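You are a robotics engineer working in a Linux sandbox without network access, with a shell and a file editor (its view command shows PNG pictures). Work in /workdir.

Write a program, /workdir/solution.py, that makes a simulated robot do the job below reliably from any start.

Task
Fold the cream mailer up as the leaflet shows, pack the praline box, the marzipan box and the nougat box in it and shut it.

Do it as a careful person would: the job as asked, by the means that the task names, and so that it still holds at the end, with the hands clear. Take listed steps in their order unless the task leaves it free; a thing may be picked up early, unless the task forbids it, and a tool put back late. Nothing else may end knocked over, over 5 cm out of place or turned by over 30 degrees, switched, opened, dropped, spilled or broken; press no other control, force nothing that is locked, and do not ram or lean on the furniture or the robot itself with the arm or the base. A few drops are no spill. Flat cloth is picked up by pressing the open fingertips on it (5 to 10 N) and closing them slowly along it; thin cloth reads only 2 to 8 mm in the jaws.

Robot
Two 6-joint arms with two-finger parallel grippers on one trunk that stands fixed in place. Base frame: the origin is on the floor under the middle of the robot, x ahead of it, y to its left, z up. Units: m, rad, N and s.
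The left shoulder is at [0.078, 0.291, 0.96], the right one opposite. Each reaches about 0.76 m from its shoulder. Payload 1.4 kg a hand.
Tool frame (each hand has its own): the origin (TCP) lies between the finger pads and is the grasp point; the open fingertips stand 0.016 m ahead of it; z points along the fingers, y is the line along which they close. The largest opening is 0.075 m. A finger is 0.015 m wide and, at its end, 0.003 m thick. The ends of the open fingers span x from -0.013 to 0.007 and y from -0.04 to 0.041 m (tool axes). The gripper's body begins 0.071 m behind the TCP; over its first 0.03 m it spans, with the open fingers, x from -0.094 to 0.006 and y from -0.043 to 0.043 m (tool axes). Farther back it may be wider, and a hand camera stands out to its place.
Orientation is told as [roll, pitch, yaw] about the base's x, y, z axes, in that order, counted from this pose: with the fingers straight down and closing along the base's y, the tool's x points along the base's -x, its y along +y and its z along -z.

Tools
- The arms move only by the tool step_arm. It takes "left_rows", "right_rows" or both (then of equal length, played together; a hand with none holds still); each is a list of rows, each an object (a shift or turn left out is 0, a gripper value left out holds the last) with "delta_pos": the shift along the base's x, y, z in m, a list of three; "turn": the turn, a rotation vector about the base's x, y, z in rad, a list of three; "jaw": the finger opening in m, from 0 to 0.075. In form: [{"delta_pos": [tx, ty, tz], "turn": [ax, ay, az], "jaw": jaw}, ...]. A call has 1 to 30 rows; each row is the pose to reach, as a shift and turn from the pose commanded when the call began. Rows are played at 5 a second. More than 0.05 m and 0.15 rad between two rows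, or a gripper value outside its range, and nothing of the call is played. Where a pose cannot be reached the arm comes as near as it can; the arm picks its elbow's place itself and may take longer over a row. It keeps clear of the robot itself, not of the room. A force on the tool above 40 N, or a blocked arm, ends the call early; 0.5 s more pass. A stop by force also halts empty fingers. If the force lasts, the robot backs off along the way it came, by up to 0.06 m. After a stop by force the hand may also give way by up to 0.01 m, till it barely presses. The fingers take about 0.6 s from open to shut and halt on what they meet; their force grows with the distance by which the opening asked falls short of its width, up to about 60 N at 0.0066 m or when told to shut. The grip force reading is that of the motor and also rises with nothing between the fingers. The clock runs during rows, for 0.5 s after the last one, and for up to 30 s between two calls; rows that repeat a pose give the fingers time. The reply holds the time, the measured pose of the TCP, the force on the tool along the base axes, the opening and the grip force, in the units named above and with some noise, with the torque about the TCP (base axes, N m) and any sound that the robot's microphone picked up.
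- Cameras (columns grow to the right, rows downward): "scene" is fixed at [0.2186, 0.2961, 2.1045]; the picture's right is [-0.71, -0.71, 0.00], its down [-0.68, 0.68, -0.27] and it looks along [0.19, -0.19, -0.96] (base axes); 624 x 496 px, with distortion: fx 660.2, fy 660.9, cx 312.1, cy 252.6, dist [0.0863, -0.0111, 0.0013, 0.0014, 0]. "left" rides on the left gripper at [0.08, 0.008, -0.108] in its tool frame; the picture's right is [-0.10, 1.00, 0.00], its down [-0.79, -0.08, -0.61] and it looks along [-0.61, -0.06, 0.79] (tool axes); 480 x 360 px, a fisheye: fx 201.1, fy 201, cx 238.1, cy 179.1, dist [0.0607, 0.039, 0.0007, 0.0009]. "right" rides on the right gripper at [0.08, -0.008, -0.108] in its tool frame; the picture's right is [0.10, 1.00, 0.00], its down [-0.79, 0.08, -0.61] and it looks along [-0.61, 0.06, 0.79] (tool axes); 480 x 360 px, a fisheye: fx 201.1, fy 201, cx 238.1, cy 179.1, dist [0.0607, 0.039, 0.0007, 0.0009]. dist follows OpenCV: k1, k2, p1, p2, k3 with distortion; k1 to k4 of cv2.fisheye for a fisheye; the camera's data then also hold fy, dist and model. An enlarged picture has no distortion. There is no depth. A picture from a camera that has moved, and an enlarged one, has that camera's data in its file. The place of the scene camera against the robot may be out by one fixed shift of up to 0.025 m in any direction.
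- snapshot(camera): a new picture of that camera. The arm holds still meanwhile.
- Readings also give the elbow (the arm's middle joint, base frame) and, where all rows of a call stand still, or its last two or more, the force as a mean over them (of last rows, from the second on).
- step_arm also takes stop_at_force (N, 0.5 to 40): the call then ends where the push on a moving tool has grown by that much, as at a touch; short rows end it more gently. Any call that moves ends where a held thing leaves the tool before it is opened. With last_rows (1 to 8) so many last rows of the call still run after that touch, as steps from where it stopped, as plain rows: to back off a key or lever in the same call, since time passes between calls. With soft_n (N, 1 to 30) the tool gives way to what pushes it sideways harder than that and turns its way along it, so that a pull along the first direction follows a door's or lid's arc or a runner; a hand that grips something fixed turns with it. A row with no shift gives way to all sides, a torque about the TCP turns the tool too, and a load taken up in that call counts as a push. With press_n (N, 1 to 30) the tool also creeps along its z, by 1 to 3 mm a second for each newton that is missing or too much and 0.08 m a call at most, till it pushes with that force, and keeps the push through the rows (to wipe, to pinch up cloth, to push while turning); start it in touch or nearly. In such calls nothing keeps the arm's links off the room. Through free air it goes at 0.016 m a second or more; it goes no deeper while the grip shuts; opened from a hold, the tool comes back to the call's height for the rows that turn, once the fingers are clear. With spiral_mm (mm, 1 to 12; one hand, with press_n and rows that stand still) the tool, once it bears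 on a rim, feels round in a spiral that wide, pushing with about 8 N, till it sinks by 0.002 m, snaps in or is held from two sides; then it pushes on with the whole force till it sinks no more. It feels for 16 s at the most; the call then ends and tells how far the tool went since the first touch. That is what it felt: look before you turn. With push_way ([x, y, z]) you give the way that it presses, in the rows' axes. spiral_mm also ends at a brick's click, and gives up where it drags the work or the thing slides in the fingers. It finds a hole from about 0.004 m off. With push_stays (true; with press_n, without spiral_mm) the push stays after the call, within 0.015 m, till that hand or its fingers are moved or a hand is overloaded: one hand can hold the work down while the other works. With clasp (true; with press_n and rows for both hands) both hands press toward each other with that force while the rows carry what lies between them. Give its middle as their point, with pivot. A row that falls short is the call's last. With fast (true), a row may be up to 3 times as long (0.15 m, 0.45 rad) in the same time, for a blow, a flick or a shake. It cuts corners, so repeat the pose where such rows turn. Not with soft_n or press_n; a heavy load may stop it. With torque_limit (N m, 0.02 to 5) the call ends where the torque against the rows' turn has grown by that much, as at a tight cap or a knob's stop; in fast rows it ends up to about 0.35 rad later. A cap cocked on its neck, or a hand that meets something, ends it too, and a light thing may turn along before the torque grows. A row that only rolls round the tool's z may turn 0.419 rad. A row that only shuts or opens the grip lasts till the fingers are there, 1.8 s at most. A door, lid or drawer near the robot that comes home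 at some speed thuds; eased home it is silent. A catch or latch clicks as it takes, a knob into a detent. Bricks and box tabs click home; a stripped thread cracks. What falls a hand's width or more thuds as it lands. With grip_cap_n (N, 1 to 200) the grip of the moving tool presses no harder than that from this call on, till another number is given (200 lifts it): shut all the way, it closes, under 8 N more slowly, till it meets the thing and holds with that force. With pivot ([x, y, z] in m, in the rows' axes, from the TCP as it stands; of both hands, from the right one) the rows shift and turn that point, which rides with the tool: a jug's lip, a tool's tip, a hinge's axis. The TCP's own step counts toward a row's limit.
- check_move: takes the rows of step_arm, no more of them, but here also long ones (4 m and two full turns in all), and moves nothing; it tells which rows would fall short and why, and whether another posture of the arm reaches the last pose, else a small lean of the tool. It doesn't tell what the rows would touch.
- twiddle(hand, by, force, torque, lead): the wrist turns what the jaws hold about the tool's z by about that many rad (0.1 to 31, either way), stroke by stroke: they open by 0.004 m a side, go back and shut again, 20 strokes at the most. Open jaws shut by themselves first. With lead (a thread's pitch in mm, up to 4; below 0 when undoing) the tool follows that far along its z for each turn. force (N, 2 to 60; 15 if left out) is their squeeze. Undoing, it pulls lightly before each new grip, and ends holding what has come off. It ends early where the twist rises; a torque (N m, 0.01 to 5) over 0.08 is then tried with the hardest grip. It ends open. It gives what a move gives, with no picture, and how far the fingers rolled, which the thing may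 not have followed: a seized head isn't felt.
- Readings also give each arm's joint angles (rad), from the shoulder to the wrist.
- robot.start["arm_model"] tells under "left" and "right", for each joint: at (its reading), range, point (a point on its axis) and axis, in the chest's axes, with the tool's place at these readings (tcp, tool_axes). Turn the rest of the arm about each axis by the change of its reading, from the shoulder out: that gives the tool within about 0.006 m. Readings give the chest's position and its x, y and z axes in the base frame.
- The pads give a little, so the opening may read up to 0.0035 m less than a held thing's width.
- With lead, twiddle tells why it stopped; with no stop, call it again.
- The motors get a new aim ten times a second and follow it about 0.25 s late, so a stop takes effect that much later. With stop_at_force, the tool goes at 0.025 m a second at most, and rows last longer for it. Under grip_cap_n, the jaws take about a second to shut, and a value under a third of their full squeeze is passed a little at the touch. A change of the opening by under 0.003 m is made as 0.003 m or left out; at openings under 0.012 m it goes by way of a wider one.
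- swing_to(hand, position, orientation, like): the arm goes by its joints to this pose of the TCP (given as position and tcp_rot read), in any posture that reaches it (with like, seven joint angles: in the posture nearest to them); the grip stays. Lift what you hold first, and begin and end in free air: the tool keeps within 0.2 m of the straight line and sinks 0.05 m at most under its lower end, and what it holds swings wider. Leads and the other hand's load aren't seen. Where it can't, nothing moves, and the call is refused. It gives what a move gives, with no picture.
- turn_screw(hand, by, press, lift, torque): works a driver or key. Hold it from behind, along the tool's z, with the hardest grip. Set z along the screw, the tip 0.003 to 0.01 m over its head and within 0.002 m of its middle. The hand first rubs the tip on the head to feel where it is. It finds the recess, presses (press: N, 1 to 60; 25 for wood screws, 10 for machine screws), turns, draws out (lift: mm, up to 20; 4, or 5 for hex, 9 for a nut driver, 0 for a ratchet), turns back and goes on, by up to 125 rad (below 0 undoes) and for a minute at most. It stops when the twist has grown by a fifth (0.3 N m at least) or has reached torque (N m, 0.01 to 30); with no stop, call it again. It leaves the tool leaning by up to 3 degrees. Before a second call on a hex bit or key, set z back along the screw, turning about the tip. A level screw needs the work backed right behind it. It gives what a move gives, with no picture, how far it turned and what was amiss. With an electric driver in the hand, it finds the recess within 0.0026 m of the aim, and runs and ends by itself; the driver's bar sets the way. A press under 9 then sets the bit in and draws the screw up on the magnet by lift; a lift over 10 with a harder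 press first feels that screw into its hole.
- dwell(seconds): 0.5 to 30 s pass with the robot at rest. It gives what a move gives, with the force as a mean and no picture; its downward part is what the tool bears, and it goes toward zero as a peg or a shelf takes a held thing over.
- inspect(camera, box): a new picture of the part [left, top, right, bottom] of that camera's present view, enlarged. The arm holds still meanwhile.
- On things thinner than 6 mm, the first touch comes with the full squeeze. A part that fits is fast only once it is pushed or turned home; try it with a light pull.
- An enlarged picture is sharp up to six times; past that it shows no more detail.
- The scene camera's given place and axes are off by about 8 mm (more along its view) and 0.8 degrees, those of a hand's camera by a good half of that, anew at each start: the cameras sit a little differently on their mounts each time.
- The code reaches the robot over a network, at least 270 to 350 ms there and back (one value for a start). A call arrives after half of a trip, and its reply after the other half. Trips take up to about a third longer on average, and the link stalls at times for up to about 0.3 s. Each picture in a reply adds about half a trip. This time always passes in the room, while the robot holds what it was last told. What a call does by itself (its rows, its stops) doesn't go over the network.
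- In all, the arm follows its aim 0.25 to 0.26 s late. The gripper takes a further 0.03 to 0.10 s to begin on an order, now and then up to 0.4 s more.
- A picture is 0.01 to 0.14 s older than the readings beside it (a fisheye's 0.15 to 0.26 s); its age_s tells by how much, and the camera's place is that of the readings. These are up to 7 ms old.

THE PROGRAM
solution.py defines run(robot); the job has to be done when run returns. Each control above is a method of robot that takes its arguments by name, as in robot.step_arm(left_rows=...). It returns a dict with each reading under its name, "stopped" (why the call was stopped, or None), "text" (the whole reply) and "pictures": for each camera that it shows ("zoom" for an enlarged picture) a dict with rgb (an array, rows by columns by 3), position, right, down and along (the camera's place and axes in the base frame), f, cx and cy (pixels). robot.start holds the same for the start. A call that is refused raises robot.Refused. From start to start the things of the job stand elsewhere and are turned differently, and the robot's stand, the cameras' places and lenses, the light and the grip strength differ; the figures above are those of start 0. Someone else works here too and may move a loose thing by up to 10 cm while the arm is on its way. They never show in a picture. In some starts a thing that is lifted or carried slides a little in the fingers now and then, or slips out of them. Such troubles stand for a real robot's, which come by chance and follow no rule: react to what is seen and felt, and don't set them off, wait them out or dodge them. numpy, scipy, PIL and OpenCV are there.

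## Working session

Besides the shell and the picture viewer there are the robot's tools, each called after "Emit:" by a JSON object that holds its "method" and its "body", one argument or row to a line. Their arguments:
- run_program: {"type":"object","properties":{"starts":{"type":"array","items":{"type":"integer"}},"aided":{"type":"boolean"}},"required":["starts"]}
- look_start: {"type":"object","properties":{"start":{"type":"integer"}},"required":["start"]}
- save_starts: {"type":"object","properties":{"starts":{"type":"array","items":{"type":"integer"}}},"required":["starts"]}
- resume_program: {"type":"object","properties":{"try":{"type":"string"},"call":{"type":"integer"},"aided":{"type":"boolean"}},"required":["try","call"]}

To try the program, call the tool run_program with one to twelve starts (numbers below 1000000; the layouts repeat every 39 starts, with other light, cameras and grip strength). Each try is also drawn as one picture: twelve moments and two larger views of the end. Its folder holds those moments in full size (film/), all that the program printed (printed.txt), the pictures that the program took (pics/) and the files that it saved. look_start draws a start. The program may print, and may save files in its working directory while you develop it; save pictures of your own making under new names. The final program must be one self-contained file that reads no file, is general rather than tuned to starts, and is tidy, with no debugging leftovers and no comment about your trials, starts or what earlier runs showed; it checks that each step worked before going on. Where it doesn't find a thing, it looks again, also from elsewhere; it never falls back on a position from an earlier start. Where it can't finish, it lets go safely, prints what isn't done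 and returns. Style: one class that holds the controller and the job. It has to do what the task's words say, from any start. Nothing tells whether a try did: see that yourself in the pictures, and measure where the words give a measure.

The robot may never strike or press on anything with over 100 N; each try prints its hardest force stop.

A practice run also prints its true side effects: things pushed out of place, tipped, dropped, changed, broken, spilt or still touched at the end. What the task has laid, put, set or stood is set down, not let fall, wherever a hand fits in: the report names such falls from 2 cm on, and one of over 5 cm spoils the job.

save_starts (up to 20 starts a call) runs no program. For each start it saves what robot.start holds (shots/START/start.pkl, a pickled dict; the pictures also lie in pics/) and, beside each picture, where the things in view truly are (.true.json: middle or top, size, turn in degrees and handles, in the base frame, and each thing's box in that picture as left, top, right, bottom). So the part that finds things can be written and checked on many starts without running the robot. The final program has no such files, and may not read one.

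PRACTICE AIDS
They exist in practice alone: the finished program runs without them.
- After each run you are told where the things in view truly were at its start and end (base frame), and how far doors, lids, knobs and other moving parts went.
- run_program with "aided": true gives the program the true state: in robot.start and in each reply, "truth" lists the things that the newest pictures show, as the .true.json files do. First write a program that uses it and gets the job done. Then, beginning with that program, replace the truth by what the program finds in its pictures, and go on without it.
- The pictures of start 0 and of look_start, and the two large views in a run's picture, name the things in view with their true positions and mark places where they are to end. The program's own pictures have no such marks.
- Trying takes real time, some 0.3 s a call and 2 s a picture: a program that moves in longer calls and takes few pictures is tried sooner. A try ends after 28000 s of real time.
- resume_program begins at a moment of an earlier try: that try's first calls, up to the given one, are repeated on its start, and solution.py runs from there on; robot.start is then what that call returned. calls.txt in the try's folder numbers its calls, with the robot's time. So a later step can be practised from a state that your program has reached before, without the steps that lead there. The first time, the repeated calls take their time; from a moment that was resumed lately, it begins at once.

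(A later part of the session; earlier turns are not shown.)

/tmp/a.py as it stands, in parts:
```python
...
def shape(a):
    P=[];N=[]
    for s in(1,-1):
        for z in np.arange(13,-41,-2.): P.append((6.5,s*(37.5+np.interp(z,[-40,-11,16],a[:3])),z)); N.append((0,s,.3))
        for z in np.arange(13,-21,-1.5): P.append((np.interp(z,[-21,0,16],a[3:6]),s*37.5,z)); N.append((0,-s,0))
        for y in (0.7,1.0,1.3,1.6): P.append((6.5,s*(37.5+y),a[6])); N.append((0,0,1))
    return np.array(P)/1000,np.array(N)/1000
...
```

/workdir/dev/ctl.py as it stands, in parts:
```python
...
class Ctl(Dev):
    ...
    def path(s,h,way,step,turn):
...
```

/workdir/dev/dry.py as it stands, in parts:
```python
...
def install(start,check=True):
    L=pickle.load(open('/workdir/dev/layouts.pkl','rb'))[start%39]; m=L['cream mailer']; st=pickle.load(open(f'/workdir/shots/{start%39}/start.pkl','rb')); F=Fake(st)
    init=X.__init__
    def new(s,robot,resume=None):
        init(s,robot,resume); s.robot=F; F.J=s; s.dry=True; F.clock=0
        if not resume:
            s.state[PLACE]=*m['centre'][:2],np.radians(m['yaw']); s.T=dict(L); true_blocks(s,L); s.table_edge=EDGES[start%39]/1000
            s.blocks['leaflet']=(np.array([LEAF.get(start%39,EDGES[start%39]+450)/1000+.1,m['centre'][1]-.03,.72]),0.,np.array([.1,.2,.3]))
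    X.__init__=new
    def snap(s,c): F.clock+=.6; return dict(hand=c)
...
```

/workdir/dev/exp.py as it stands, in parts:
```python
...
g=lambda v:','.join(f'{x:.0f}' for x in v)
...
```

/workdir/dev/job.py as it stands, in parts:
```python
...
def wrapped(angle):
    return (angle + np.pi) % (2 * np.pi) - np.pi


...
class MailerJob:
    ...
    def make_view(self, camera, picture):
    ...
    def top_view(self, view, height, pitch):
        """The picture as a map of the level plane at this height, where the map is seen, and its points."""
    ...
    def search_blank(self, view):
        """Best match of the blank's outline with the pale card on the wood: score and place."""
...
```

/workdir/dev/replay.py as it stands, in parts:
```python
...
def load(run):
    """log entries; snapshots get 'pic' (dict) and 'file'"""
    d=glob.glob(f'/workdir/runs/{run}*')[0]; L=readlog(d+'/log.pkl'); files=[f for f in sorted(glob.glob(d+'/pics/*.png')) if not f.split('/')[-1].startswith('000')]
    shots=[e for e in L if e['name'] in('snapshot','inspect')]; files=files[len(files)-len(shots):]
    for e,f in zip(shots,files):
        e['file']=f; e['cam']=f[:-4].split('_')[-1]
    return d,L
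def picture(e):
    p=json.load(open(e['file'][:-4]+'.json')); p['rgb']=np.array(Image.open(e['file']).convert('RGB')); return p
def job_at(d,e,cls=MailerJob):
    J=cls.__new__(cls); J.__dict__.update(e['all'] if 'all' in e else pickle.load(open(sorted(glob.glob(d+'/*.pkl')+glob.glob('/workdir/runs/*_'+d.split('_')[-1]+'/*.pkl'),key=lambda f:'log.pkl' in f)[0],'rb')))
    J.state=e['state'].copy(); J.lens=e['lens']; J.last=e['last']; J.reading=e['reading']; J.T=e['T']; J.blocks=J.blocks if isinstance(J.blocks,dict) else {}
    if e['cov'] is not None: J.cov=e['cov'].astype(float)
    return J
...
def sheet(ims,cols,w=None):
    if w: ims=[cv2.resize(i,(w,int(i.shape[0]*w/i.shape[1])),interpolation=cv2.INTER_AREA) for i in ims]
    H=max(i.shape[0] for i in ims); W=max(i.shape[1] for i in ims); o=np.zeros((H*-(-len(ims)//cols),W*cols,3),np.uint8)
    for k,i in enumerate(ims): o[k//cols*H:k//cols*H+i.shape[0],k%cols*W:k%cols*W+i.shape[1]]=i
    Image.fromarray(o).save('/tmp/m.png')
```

Emit:
{"method": "run_program", "body": {
  "starts": [12,5],
  "aided": true
}}

```text
start 12: the program ran to its end; ended at 437 s after 131 calls; force stops 0; side effects: none; picture: runs/052_start12/film.png
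truly, at the start (base frame, m): cream mailer middle [0.421, 0.167, 0.721], turned -84.0 degrees; praline box middle [0.623, -0.085, 0.739], turned -102.0 degrees; cream mailer inside top [0.425, 0.168, 0.723], turned -84.0 degrees; marzipan box middle [0.607, -0.161, 0.738], turned -102.0 degrees; nougat box middle [0.59, -0.237, 0.738], turned -102.0 degrees; cream mailer front wall middle [0.336, 0.158, 0.721], turned to 0.0 degrees (shut 90.0, open 0.0); cream mailer right front ear middle [0.348, 0.05, 0.721], turned to -0.0 degrees (shut 90.0, open 0.0); cream mailer right outer wall middle [0.433, 0.048, 0.721], turned to -0.0 degrees (shut 90.0, open 0.0); cream mailer left front ear middle [0.326, 0.267, 0.721], turned to -0.0 degrees (shut 90.0, open 0.0); cream mailer right wall top middle [0.437, 0.013, 0.721], turned to 0.0 degrees (shut 90.0, open 0.0); cream mailer right inner wall middle [0.441, -0.021, 0.721], turned to 0.0 degrees (shut 90.0, open 0.0); cream mailer left outer wall middle [0.408, 0.287, 0.721], turned to -0.0 degrees (shut 90.0, open 0.0); cream mailer back wall middle [0.506, 0.176, 0.721], turned to -0.0 degrees (shut 90.0, open 0.0); cream mailer right back ear middle [0.516, 0.068, 0.721], turned to 0.0 degrees (shut 90.0, open 0.0); cream mailer left wall top middle [0.405, 0.321, 0.721], turned to 0.0 degrees (shut 90.0, open 0.0); cream mailer left back ear middle [0.493, 0.284, 0.721], turned to 0.0 degrees (shut 90.0, open 0.0)
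truly, at the end (base frame, m): cream mailer middle [0.422, 0.198, 0.721], turned -89.0 degrees; praline box middle [0.623, -0.085, 0.739], turned -102.0 degrees; cream mailer inside top [0.426, 0.198, 0.723], turned -89.0 degrees; marzipan box middle [0.607, -0.161, 0.738], turned -102.0 degrees; nougat box middle [0.59, -0.237, 0.738], turned -102.0 degrees; cream mailer left lid wing middle [0.523, 0.3, 0.825], turned to -1.2 degrees (shut 90.0, open 0.0); cream mailer right lid wing middle [0.526, 0.1, 0.825], turned to 1.4 degrees (shut 90.0, open 0.0); cream mailer right front ear middle [0.356, 0.088, 0.748], turned to 0.0 degrees (shut 90.0, open 0.0); cream mailer left front ear middle [0.352, 0.305, 0.748], turned to 0.3 degrees (shut 90.0, open 0.0); cream mailer left back ear middle [0.483, 0.308, 0.75], turned to -1.3 degrees (shut 90.0, open 0.0); cream mailer right back ear middle [0.487, 0.09, 0.75], turned to -1.3 degrees (shut 90.0, open 0.0); cream mailer tuck flap middle [0.57, 0.201, 0.891], turned to 0.4 degrees (shut 90.0, open 0.0); cream mailer right wall top middle [0.425, 0.043, 0.722], turned to -0.0 degrees (shut 90.0, open 0.0); cream mailer right inner wall middle [0.425, 0.009, 0.722], turned to -0.0 degrees (shut 90.0, open 0.0); cream mailer left wall top middle [0.418, 0.353, 0.722], turned to 0.0 degrees (shut 90.0, open 0.0); cream mailer lid middle [0.524, 0.2, 0.825], turned to -17.5 degrees (shut 90.0, open 0.0)
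truly, parts that move: cream mailer front wall turns from 90 (shut) to 0 (open) degrees: 0 at the start, 0 to 116.2 on the way, 62.8 at the end; cream mailer right front ear turns from 90 (shut) to 0 (open) degrees: -0 at the start, -0 to 0.1 on the way, 0 at the end; cream mailer right outer wall turns from 90 (shut) to 0 (open) degrees: -0 at the start, -0 to 0.8 on the way, 0.1 at the end; cream mailer left front ear turns from 90 (shut) to 0 (open) degrees: -0 at the start, -0 to 0.9 on the way, 0.3 at the end; cream mailer right wall top turns from 90 (shut) to 0 (open) degrees: 0 at the start, 0 to 0 on the way, -0 at the end; cream mailer right inner wall turns from 90 (shut) to 0 (open) degrees: 0 at the start, 0 to 0 on the way, -0 at the end; cream mailer left outer wall turns from 90 (shut) to 0 (open) degrees: -0 at the start, -0 to 2.4 on the way, 0.3 at the end; cream mailer back wall turns from 90 (shut) to 0 (open) degrees: -0 at the start, -0 to 135.7 on the way, 72.7 at the end
5 0.29/0.98 0.22/0.96 0.24/0.99 0.14/0.97 0.30/0.96 0.14/0.93 pra 0.31/0.65 mar 0.85/0.59 nou 0.90/0.81 #39 lr fit92 421,167,-84 e-4,3,0

edge 0.28 {'leaflet': '838,228,720', 'praline box': '617,-88,739', 'marzipan box': '600,-164,738', 'nougat box': '583,-240,738', 'board': '600,-164,725'}
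== #39 95s raising the wing
#48 lr fit93 376,195,-105 e-4,2,0
wing [ 17.  -34.   92.5] [ 16.5 -52.7  83.4] hold [-50. 181.   4.] 10.00000000000005
#52 r fit98 376,195,-105 e-2,-1,-0
#54 peak 9 158s r=126,177,11 e=-5,-4,-3 r=1 F=-6.8,0.0,2.0 w=29   | 376,195,-105 RLW=6
#55 peak 21 159s r=124,177,21 e=-4,-4,-2 r=1 F=-7.6,0.5,-0.5 w=29   | 376,195,-105 RLW=17
#56 peak 31 161s r=121,176,30 e=-2,-5,-3 r=1 F=-6.8,-0.1,-0.3 w=29   | 376,195,-105 RLW=28
#57 peak 36 163s r=119,176,33 e=2,-5,-7 r=1 F=-6.3,-0.5,-0.4 w=29   | 376,195,-105 RLW=33
#58 peak 47 164s r=112,176,41 e=-1,-5,-2 r=1 F=-7.0,0.2,-2.7 w=29   | 376,195,-105 RLW=44
#61 r fit97 376,195,-105 e-3,-0,-0 RLW19-1
#64 peak 92 179s r=77,185,47 e=-0,4,3 r=1 F=-1.6,-0.6,-0.2 w=32   | 376,195,-105 RLW=92
#70 lr fit93 376,195,-105 e-4,2,0 RLW48-3
== #70 197s raising the back wall
back 162.0 [109.4 196.6   0. ] [-1.  -0.1  0. ] [  0. -42.   4.]
#75 r fit92 375,195,-105 e-4,-2,0 RLW48+2
#80 peak 162,-62,-15,-75,-75 240s r=105,-5,123 e=-4,7,23 r=6 F=-7.4,-0.4,-12.0 w=2   | 377,197,-105 BW=133 L=-28 RLW=-14
#86 l fit61 421,196,-89 e-1,1,0 tilt1 BW70+16 RBE-0-13 LBE-0-32 L-11-22
crease [445. 200. -92.] 75.0 [-40. -82.   4.] [-37.3 -48.6  79. ]
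#90 peak 75 290s r=112,-137,194 e=-0,1,-2 r=0 F=2.0,-3.8,1.3 w=2   | 386,192,-89 tilt72 FW=71 LOW=2 BW=76 L=-12
#97 lr fit76 421,195,-88 e-4,3,0 FW29-1? BW70+5? RBE-0-4 LBE0-34 L-11-8?
== #97 314s raising the back wall
back 162.0 [113.6 171.3   0. ] [-1.  -0.3  0. ] [  0. -42.   4.]
#101 r fit57 421,195,-88 e-3,6,-1 FW29-0 BW70+4 RBE-0-4 LBE0-34 L-11-6?
#106 peak 162,-62,-15,-75,-75 353s r=113,3,92 e=0,10,16 r=2 F=-2.2,-0.9,-7.0 w=2   | 421,195,-88 FW=29 BW=136 RBE=-2 L=-34 RLW=-13
#114 rl fit81 417,195,-89 e-4,4,1 FW29-1? BW75+2? LBE-1-38 L-18-3?
== #114 378s raising the front wall
front [0.4 0.9 0. ] 76 118 hold [64.  4.  4.] [ 38.3 -33.3  86.2]
#118 l fit66 417,195,-89 e-5,1,-0 FW29+1 BW75+1 LBE-1-38? L-18-3
#120 peak 76 401s l=-30,-69,51 e=0,-2,1 r=0 F=-0.0,2.7,0.4 w=33   | 418,196,-89 FW=71 BW=74 L=-18?
#125 peak  420s l=-30,-29,45 e=-0,4,5 r=1 F=0.3,-0.8,-6.4 w=2   | 420,196,-90 FW=116 BW=74 L=-18
#131 lr fit77 422,198,-89 e-4,3,0 FW63-0? BW73+1? LBE-1-38 L-18-2
raising the back wall

start 5: the program crashed; ended at 18 s after 9 calls; force stops 0; side effects: none; picture: runs/052_start5/film.png
truly, at the start (base frame, m): cream mailer middle [0.335, 0.194, 0.721], turned 140.0 degrees; praline box middle [0.362, -0.311, 0.739], turned 115.0 degrees; cream mailer inside top [0.333, 0.191, 0.723], turned 140.0 degrees; marzipan box middle [0.329, -0.24, 0.738], turned 115.0 degrees; nougat box middle [0.297, -0.169, 0.738], turned 115.0 degrees; treats board middle [0.329, -0.24, 0.725], turned 115.0 degrees; cream mailer back wall middle [0.28, 0.128, 0.721], turned to -0.0 degrees (shut 90.0, open 0.0); cream mailer left back ear middle [0.364, 0.059, 0.721], turned to 0.0 degrees (shut 90.0, open 0.0); cream mailer lid middle [0.226, 0.064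, 0.721], turned to -0.0 degrees (shut 90.0, open 0.0); cream mailer left outer wall middle [0.427, 0.116, 0.721], turned to -0.0 degrees (shut 90.0, open 0.0); cream mailer left lid wing middle [0.303, -0.001, 0.721], turned to 0.0 degrees (shut 90.0, open 0.0); cream mailer left wall top middle [0.454, 0.094, 0.721], turned to 0.0 degrees (shut 90.0, open 0.0); cream mailer right back ear middle [0.198, 0.199, 0.721], turned to 0.0 degrees (shut 90.0, open 0.0); cream mailer front wall middle [0.39, 0.259, 0.721], turned to 0.0 degrees (shut 90.0, open 0.0); cream mailer right lid wing middle [0.149, 0.129, 0.721], turned to -0.0 degrees (shut 90.0, open 0.0); cream mailer left inner wall middle [0.48, 0.072, 0.721], turned to 0.0 degrees (shut 90.0, open 0.0)
truly, at the end (base frame, m): cream mailer middle [0.335, 0.194, 0.721], turned 140.0 degrees; praline box middle [0.362, -0.311, 0.739], turned 115.0 degrees; cream mailer inside top [0.333, 0.191, 0.723], turned 140.0 degrees; marzipan box middle [0.329, -0.24, 0.738], turned 115.0 degrees; nougat box middle [0.297, -0.169, 0.738], turned 115.0 degrees; treats board middle [0.329, -0.24, 0.725], turned 115.0 degrees; cream mailer right front ear middle [0.306, 0.328, 0.721], turned to -0.0 degrees (shut 90.0, open 0.0); cream mailer front wall middle [0.39, 0.259, 0.721], turned to 0.0 degrees (shut 90.0, open 0.0); cream mailer right outer wall middle [0.244, 0.271, 0.721], turned to -0.0 degrees (shut 90.0, open 0.0); cream mailer right wall top middle [0.217, 0.293, 0.721], turned to -0.0 degrees (shut 90.0, open 0.0); cream mailer left lid wing middle [0.303, -0.001, 0.721], turned to 0.0 degrees (shut 90.0, open 0.0); cream mailer right inner wall middle [0.191, 0.316, 0.721], turned to 0.0 degrees (shut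 90.0, open 0.0); cream mailer left front ear middle [0.473, 0.188, 0.721], turned to -0.0 degrees (shut 90.0, open 0.0); cream mailer right back ear middle [0.198, 0.199, 0.721], turned to 0.0 degrees (shut 90.0, open 0.0); cream mailer left back ear middle [0.364, 0.059, 0.721], turned to 0.0 degrees (shut 90.0, open 0.0); cream mailer left outer wall middle [0.427, 0.116, 0.721], turned to -0.0 degrees (shut 90.0, open 0.0)
truly, parts that move: cream mailer back wall turns from 90 (shut) to 0 (open) degrees: -0 at the start, -0 to -0 on the way, -0 at the end; cream mailer left back ear turns from 90 (shut) to 0 (open) degrees: 0 at the start, 0 to 0 on the way, 0 at the end; cream mailer lid turns from 90 (shut) to 0 (open) degrees: -0 at the start, -0 to -0 on the way, -0 at the end; cream mailer left outer wall turns from 90 (shut) to 0 (open) degrees: -0 at the start, -0 to -0 on the way, -0 at the end; cream mailer left lid wing turns from 90 (shut) to 0 (open) degrees: 0 at the start, 0 to 0 on the way, 0 at the end; cream mailer left wall top turns from 90 (shut) to 0 (open) degrees: 0 at the start, 0 to 0 on the way, 0 at the end; cream mailer right back ear turns from 90 (shut) to 0 (open) degrees: 0 at the start, 0 to 0 on the way, 0 at the end; cream mailer front wall turns from 90 (shut) to 0 (open) degrees: 0 at the start, 0 to 0 on the way, 0 at the end
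blank 0.29 [365. 185. 136.]
blank 0.18 [360. 175. 140.]
blank 0.17 [355. 190. 140.]
blank 0.15 [290. 170. 144.]
Traceback (most recent call last):
  File "solution.py", line 6, in run
    J.survey(); print(); print('edge',round(J.table_edge,3),{k:g(v[0]*1000) for k,v in J.blocks.items() if k!='platform'})
    ~~~~~~~~^^
  File "/workdir/dev/job.py", line 1014, in survey
    raise Setback("the mailer is nowhere to be seen")
job.Setback: the mailer is nowhere to be seen
```

```bash
cd /workdir; cut -c1-220 runs/040_*/printed.txt | tail -22; head -c 1500 runs/052_start12/printed.txt; grep -n -B1 -A16 "def raise_back" dev/job_ctx10a.py | cut -c1-180; tail -n 3 /tmp/out/*.txt | cut -c1-150
```

```text
[-50. 181.   4.] 11.999999999999988
#83 low trim-2,-2,3,-3,-6,-8 222s r=133,181,16 e=-0,-0,-0 r=1 F=0.1,-0.0,0.2 w=36   | 359,199,-110 RLW=27
#84 up 224s r=109,182,37 e=-2,1,4 r=1 F=-1.3,0.1,0.2 w=36   | 359,199,-110 RLW=53
#85 up 226s r=69,182,51 e=-8,1,3 r=2 F=-1.3,-0.4,1.2 w=36   | 359,199,-110 RLW=100
#91 look 244s 359,199,-110 RLW=50
[wing call 91]
r [-0,0,50] up=59,38,71 [162,-62,-15] up=89,17,42 hold -30,-42 lean 22
#100  272s l=-29,-54,3 e=1,-11,-1 r=2 F=0.8,2.6,-14.3 w=0 r=99,157,29 e=-2,-2,-1 r=1 F=2.6,-0.7,0.8 w=2   | 360,199,-110 RLW=50
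[pinched call 100]
#101 18,0,38 ff -0,-2,1 275s r=106,145,55 e=-1,-2,0 r=1 F=-0.4,-1.9,0.6 w=2   | 360,199,-110 tilt4 FW=4 BW=8 L=5 RLW=38
#103 41,0,22 ff -1,-4,-0 278s r=113,124,83 e=1,-1,3 r=1 F=-1.3,-5.0,-0.6 w=2   | 360,198,-110 tilt7 FW=7 LOW=2 BW=24 L=10 RLW=21
#105 64,0,8 ff -2,-5,-2 282s r=116,90,97 e=1,-5,-1 r=1 F=-0.4,-5.8,-1.7 w=2   | 360,198,-110 tilt1 FW=2 BW=62 RLW=8
#107 88,0,2 ff -2,-5,-5 285s r=117,46,102 e=2,-10,-4 r=2 F=-0.2,-5.1,-3.8 w=2   | 360,198,-110 BW=93 L=-5
#109 111,-11,-3 ff -2,-5,-7 289s r=118,16,94 e=3,-10,-8 r=2 F=1.8,-5.3,-5.7 w=2   | 360,198,-111 BW=116 L=-16 RLW=-4
#111 134,-34,-8 ff -1,-3,-9 292s r=118,1,81 e=4,-7,-8 r=2 F=3.3,-3.9,-7.8 w=2   | 360,198,-111 BW=137 RBE=-4 L=-36 RLW=-8
#113 156,-56,-14 ff -1,-2,-11 294s r=118,-4,69 e=5,-2,0 r=2 F=-5.7,-2.7,-16.4 w=2   | 360,198,-111 BW=148 RBE=-31 L=-48 RLW=-13
#115 162,-62,-15 ff -1,-1,-11 297s r=118,-8,59 e=5,-4,-4 r=2 F=-5.4,-2.1,-17.3 w=2   | 361,198,-111 BW=159 RBE=-72 L=-60 RLW=-15
#125 look 320s 361,198,-110 BW=87? RBE=-38 LBE=-38? L=-33
[back call 125]
blank 0.31 [430. 145. -80.]
left 6 seat 0.96 0.14/0.15 0.37/0.17 0.07/0.15 0.41/0.17 0.02/0.18 0.14/0.16 right 6 seat 1.0 0.23/0.95 0.29/0.98 0.22/0.96 0.24/0.99 0.14/0.97 0.30/0.96 0.14/0.93 pra 0.31/0.65 mar 0.85/0.59 nou 0.90/0.81 #39 lr fit92 421,167,-84 e-4,3,0

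edge 0.28 {'leaflet': '838,228,720', 'praline box': '617,-88,739', 'marzipan box': '600,-164,738', 'nougat box': '583,-240,738', 'board': '600,-164,725'}
== #39 95s raising the wing
#48 lr fit93 376,195,-105 e-4,2,0
wing [ 17.  -34.   92.5] [ 16.5 -52.7  83.4] hold [-50. 181.   4.] 10.00000000000005
#52 r fit98 376,195,-105 e-2,-1,-0
#54 peak 9 158s r=126,177,11 e=-5,-4,-3 r=1 F=-6.8,0.0,2.0 w=29   | 376,195,-105 RLW=6
#55 peak 21 159s r=124,177,21 e=-4,-4,-2 r=1 F=-7.6,0.5,-0.5 w=29   | 376,195,-105 RLW=17
#56 peak 31 161s r=121,176,30 e=-2,-5,-3 r=1 F=-6.8,-0.1,-0.3 w=29   | 376,195,-105 RLW=28
#57 peak 36 163s r=119,176,33 e=2,-5,-7 r=1 F=-6.3,-0.5,-0.4 w=29   | 376,195,-105 RLW=33
#58 peak 47 164s r=112,176,41 e=-1,-5,-2 r=1 F=-7.0,0.2,-2.7 w=29   | 376,195,-105 RLW=44
#61 r fit97 376,195,-105 e-3,-0,-0 RLW19-1
#64 peak 92 179s r=77,185,47 e=-0,4,3 r=1 F=-1.6,-0.6,-0.2 w=32   | 376,195,-105 RLW=92
#70 lr fit93 376,195,-105 e-4,2,0 RLW48-3
== #70 197s raising the back wall
back 162.0 [109.4 196.6   0. ] [-1.  -0.1  0. ] [  0. -42.   4.]
#75 r fit92 375,195,-105 e-4,-2,0 RLW48+2
#80 peak 162,-62,-15,-75,-75 240s r=105,-5,123 e=-4,7,23 r=6 F=-7.4,-0.4,-12.0 w=2   | 377,197,-105 BW=133 L=-28 RLW=-14
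#86 l fit61 4==> /tmp/out/0.txt <==
== 11 shutting the lid sim 868 cpu 66 at 380,130,-90
shut left (-30, -90, -8)
LEFT: None sim 925 cpu 67

==> /tmp/out/1.txt <==
== 11 shutting the lid sim 887 cpu 68 at 380,130,-90
shut left (-30, -90, -8)
LEFT: None sim 945 cpu 69

==> /tmp/out/19.txt <==
== 11 shutting the lid sim 889 cpu 75 at 380,130,-90
shut left (-30, -90, -8)
LEFT: None sim 946 cpu 76

==> /tmp/out/2.txt <==
== 3 creasing the front wall sim 212 cpu 37 at 337,249,-107
Setback in creasing the front wall: the hands find no place where they can work on the mailer.
LEFT: creasing the front wall sim 216 cpu 58

==> /tmp/out/22.txt <==
== 3 creasing the front wall sim 188 cpu 30 at 315,220,-105
Setback in creasing the front wall: the hands find no place where they can work on the mailer.
LEFT: creasing the front wall sim 192 cpu 48

==> /tmp/out/24.txt <==
== 11 shutting the lid sim 1008 cpu 100 at 395,140,-90
shut left (-10, -90, -16)
LEFT: None sim 1065 cpu 101

==> /tmp/out/28.txt <==
== 11 shutting the lid sim 906 cpu 66 at 380,130,-90
shut left (-30, -90, -8)
LEFT: None sim 964 cpu 67

==> /tmp/out/3.txt <==
== 11 shutting the lid sim 872 cpu 59 at 395,140,-90
shut left (-10, -90, -16)
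LEFT: None sim 930 cpu 60

==> /tmp/out/4.txt <==
== 11 shutting the lid sim 883 cpu 76 at 380,130,-90
shut left (-30, -90, -8)
LEFT: None sim 941 cpu 76

==> /tmp/out/5.txt <==
== 11 shutting the lid sim 951 cpu 80 at 380,130,-90
shut left (-30, -90, -8)
LEFT: None sim 1009 cpu 81

==> /tmp/out/6.txt <==
praline box (180, 27, 0, 0) 15
Setback in packing the praline box: the right hand cannot reach [ 0.6 -0.3  0.8] [-0.1  1.4  0.2  1.2  1.3 -0.6].
LEFT: packing the praline box sim 600 cpu 49

==> /tmp/out/7.txt <==
== 3 raising the front wall sim 220 cpu 27 at 420,200,-102
front [0.4 0.9 0. ] 76 118 hold [64. -8.  4.] [ 38.3 -33.3  86.2]
== 4 folding the right side sim 273 cpu 29 at 420,200,-102
```

View /workdir/runs/052_start12/film.png

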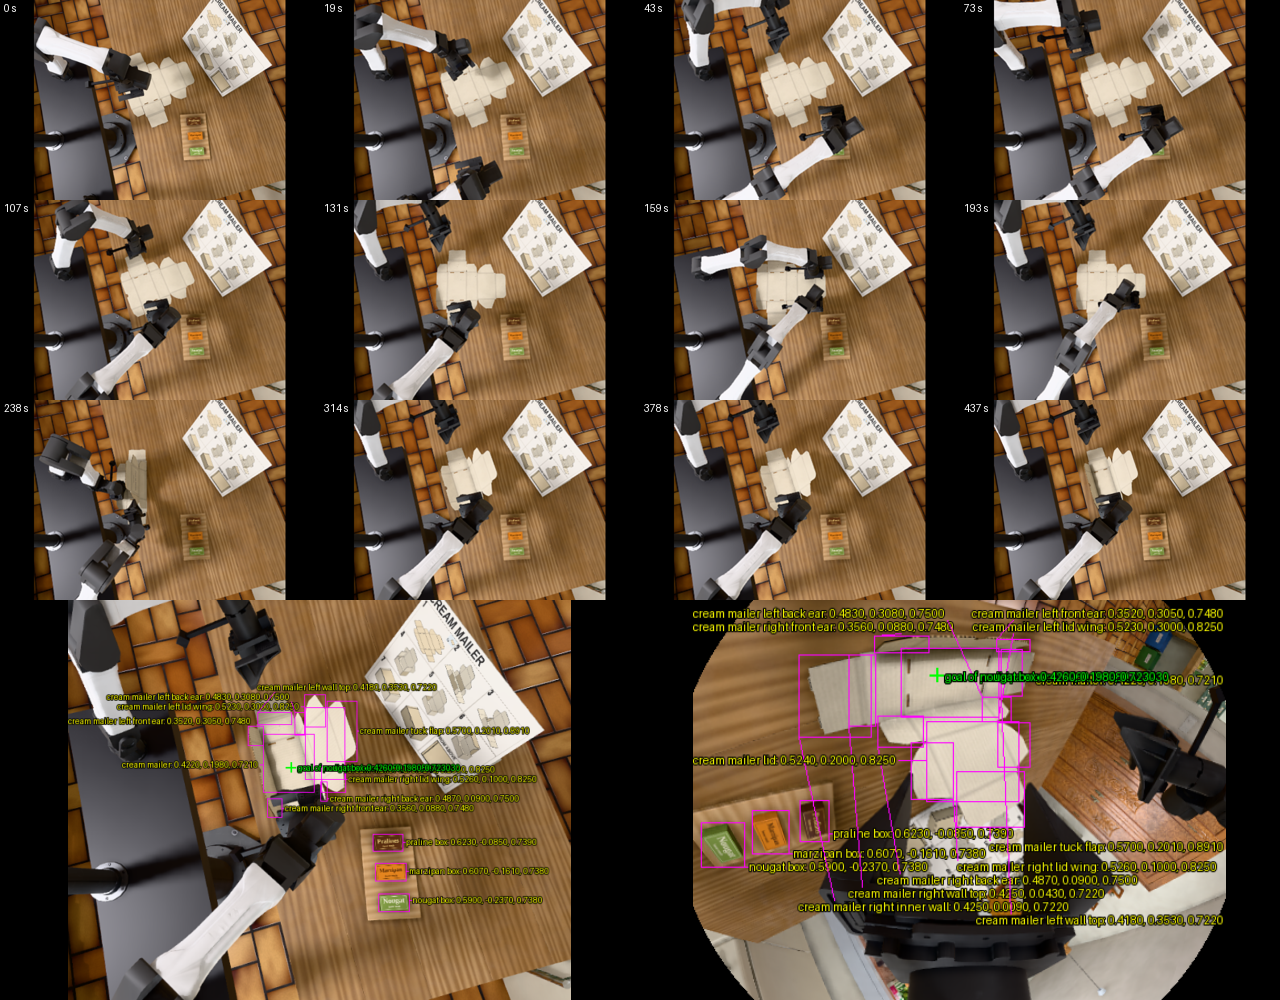

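```bash
cd /workdir; cat dev/replay.py | cut -c1-260; ls runs/052_start12/pics | head -30 | tr '\n' ' '
```

```text
import sys,json; sys.path.insert(0,'/workdir/dev')
from exp import *
from PIL import Image
def load(run):
    """log entries; snapshots get 'pic' (dict) and 'file'"""
    d=glob.glob(f'/workdir/runs/{run}*')[0]; L=readlog(d+'/log.pkl'); files=[f for f in sorted(glob.glob(d+'/pics/*.png')) if not f.split('/')[-1].startswith('000')]
    shots=[e for e in L if e['name'] in('snapshot','inspect')]; files=files[len(files)-len(shots):]
    for e,f in zip(shots,files):
        e['file']=f; e['cam']=f[:-4].split('_')[-1]
    return d,L
def picture(e):
    p=json.load(open(e['file'][:-4]+'.json')); p['rgb']=np.array(Image.open(e['file']).convert('RGB')); return p
def job_at(d,e,cls=MailerJob):
    J=cls.__new__(cls); J.__dict__.update(e['all'] if 'all' in e else pickle.load(open(sorted(glob.glob(d+'/*.pkl')+glob.glob('/workdir/runs/*_'+d.split('_')[-1]+'/*.pkl'),key=lambda f:'log.pkl' in f)[0],'rb')))
    J.state=e['state'].copy(); J.lens=e['lens']; J.last=e['last']; J.reading=e['reading']; J.T=e['T']; J.blocks=J.blocks if isinstance(J.blocks,dict) else {}
    if e['cov'] is not None: J.cov=e['cov'].astype(float)
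    return J
def overlay(J,v,scale=2,box=None,title='',state=None,extra=()):
    im=cv2.resize(v['rgb'],None,fx=scale,fy=scale,interpolation=cv2.INTER_CUBIC); rots,shifts=J.frames(state)
    pts=J.edges_in_sight(v,J.state if state is None else state)[1]
    if 'free' in v: im=np.uint8(im*(.6+.4*cv2.resize(v['free'],im.shape[1::-1]))[...,None])
    def dot(P,c):
        for x,y in (project(v,P)+.5)*scale-.5:
            if 0<=x<im.shape[1] and 0<=y<im.shape[0]: cv2.circle(im,(int(x*16),int(y*16)),14,c,-1,cv2.LINE_AA,4)
    dot(pts,(255,0,0))
    if v.get('hand'):
        h=v['hand']; R=v['axes']@J.lens[h][1].T; p=v['place']-R@J.lens[h][0]; w=v['jaw']*500
        F=np.array([(6.5,s*(w+np.interp(z,(-40,-11,16),(18.6,6.6,1.9))),z) for s in(1,-1) for z in range(16,-41,-4)])/1000; dot(p+F@R.T,(0,255,0))
    for P,c in extra: dot(P,c)
    if box: im=im[box[1]*scale:box[3]*scale,box[0]*scale:box[2]*scale]
    im=np.ascontiguousarray(im); cv2.putText(im,title,(4,14),0,.5,(255,255,0),1,cv2.LINE_AA); return im
def sheet(ims,cols,w=None):
    if w: ims=[cv2.resize(i,(w,int(i.shape[0]*w/i.shape[1])),interpolation=cv2.INTER_AREA) for i in ims]
    H=max(i.shape[0] for i in ims); W=max(i.shape[1] for i in ims); o=np.zeros((H*-(-len(ims)//cols),W*cols,3),np.uint8)
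    for k,i in enumerate(ims): o[k//cols*H:k//cols*H+i.shape[0],k%cols*W:k%cols*W+i.shape[1]]=i
    Image.fromarray(o).save('/tmp/m.png')
000_left.json 000_left.png 000_right.json 000_right.png 000_scene.json 000_scene.png 004_left.json 004_left.png 007_left.json 007_left.png 009_left.json 009_left.png 012_left.json 012_left.png 015_left.json 015_left.png 018_left.json 018_left.png 020_left.json 020_left.png 023_right.json 023_right.png 025_right.json 025_right.png 028_right.json 028_right.png 031_right.json 031_right.png 033_right.json 033_right.png 
```

```bash
cd /workdir; export OMP_NUM_THREADS=1; cat > /tmp/v1.py <<'E'
import sys; sys.path.insert(0,'/workdir/dev')
from replay import *
ims=[]
for run,sel in (('052_start12',(0,1,3,5,8,11)),('052_start5',(0,1,2))):
    d,L=load(run); S=[e for e in L if 'file' in e]
    for i in sel:
        e=S[i]; J=job_at(d,e); v=J.make_view(e['cam'],picture(e)); sc,pl=J.search_blank(v); m=J.T['cream mailer']
        col,seen,pts=J.top_view(v,TABLE,.005); pale=np.log((col[...,2]+6)/(col[...,0]+6)); seen&=col.max(-1)>60; low,high=np.percentile(pale[seen],(20,85))
        print(run,e['call'],round(sc,2),g(pl*[1000,1000,57.3]),g(np.r_[m['centre'][:2]]*1000),m['yaw'],f'{low:.2f} {high:.2f}')
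        ev=np.clip((pale-(low+max(.5*(high-low),.3)))/.15,-1,1)*seen
        im=np.concatenate([np.uint8(col*seen[...,None]),np.uint8(np.repeat(ev[...,None]*127+128,3,2))],1)[::-1][20:220]
        ims.append(np.concatenate([cv2.resize(v['rgb'],(267,200)),im],1))
sheet(ims,2)
E
python3 /tmp/v1.py
```

```text
052_start12 3 0.31 430,145,-80 421,167 -84.0 -0.85 -0.12
052_start12 5 0.07 620,150,140 421,167 -84.0 -0.83 -0.11
052_start12 9 0.07 385,55,-180 421,167 -84.0 -0.92 -0.10
052_start12 13 0.01 665,290,-52 421,167 -84.0 -0.73 -0.10
052_start12 19 0.2 455,200,-80 421,167 -84.0 -0.93 -0.18
052_start12 25 0.11 585,240,148 421,167 -84.0 -0.89 -0.18
052_start5 3 0.29 365,185,136 335,194 140.0 -1.03 -0.22
052_start5 5 0.18 360,175,140 335,194 140.0 -1.08 -0.25
052_start5 7 0.17 355,190,140 335,194 140.0 -1.03 -0.14
```

View /tmp/m.png

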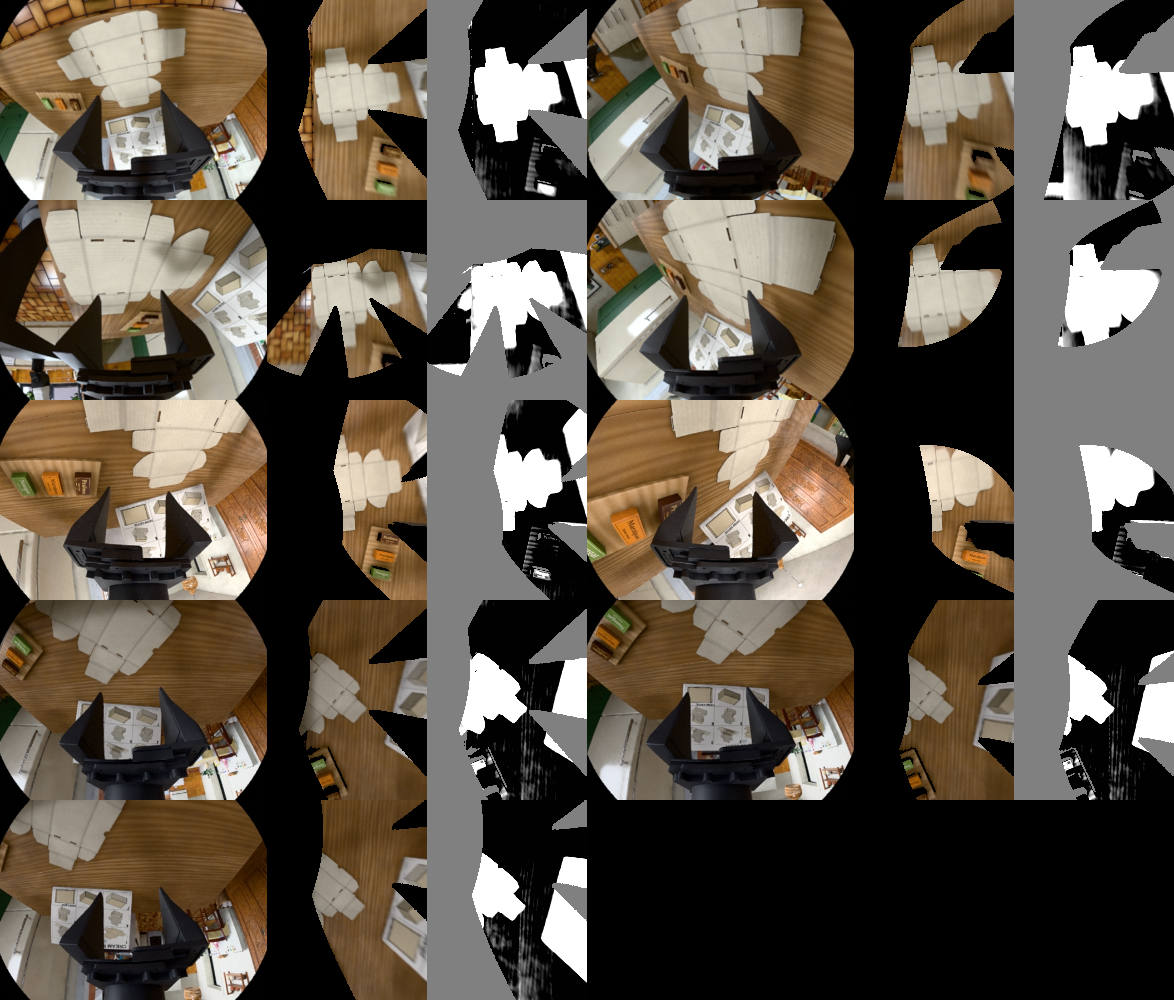

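```bash
cd /workdir; export OMP_NUM_THREADS=1; cat > /tmp/v2.py <<'E'
import sys; sys.path.insert(0,'/workdir/dev')
from replay import *
ims=[]
LL=pickle.load(open('/workdir/dev/layouts.pkl','rb'))
for s in range(39):
    st=pickle.load(open(f'/workdir/shots/{s}/start.pkl','rb')); J=MailerJob(type('R',(),dict(start=st)))
    v=J.make_view('scene',st['pictures']['scene']); v['free']=np.ones(v['rgb'].shape[:2],np.uint8)
    sc,pl=J.search_blank(v); m=LL[s]['cream mailer']; d=pl-np.r_[m['centre'][:2],np.radians(m['yaw'])]; d[2]=wrapped(d[2])
    print(s,round(sc,2),g(d*[1000,1000,57.3]),end=' | ')
    im=cv2.resize(v['rgb'],(168,134),interpolation=cv2.INTER_AREA); cv2.putText(im,f'{s} {sc:.2f}',(2,12),0,.45,(255,255,0),1); ims.append(im)
sheet(ims,8)
E
python3 /tmp/v2.py
```

```text
(no output)
```

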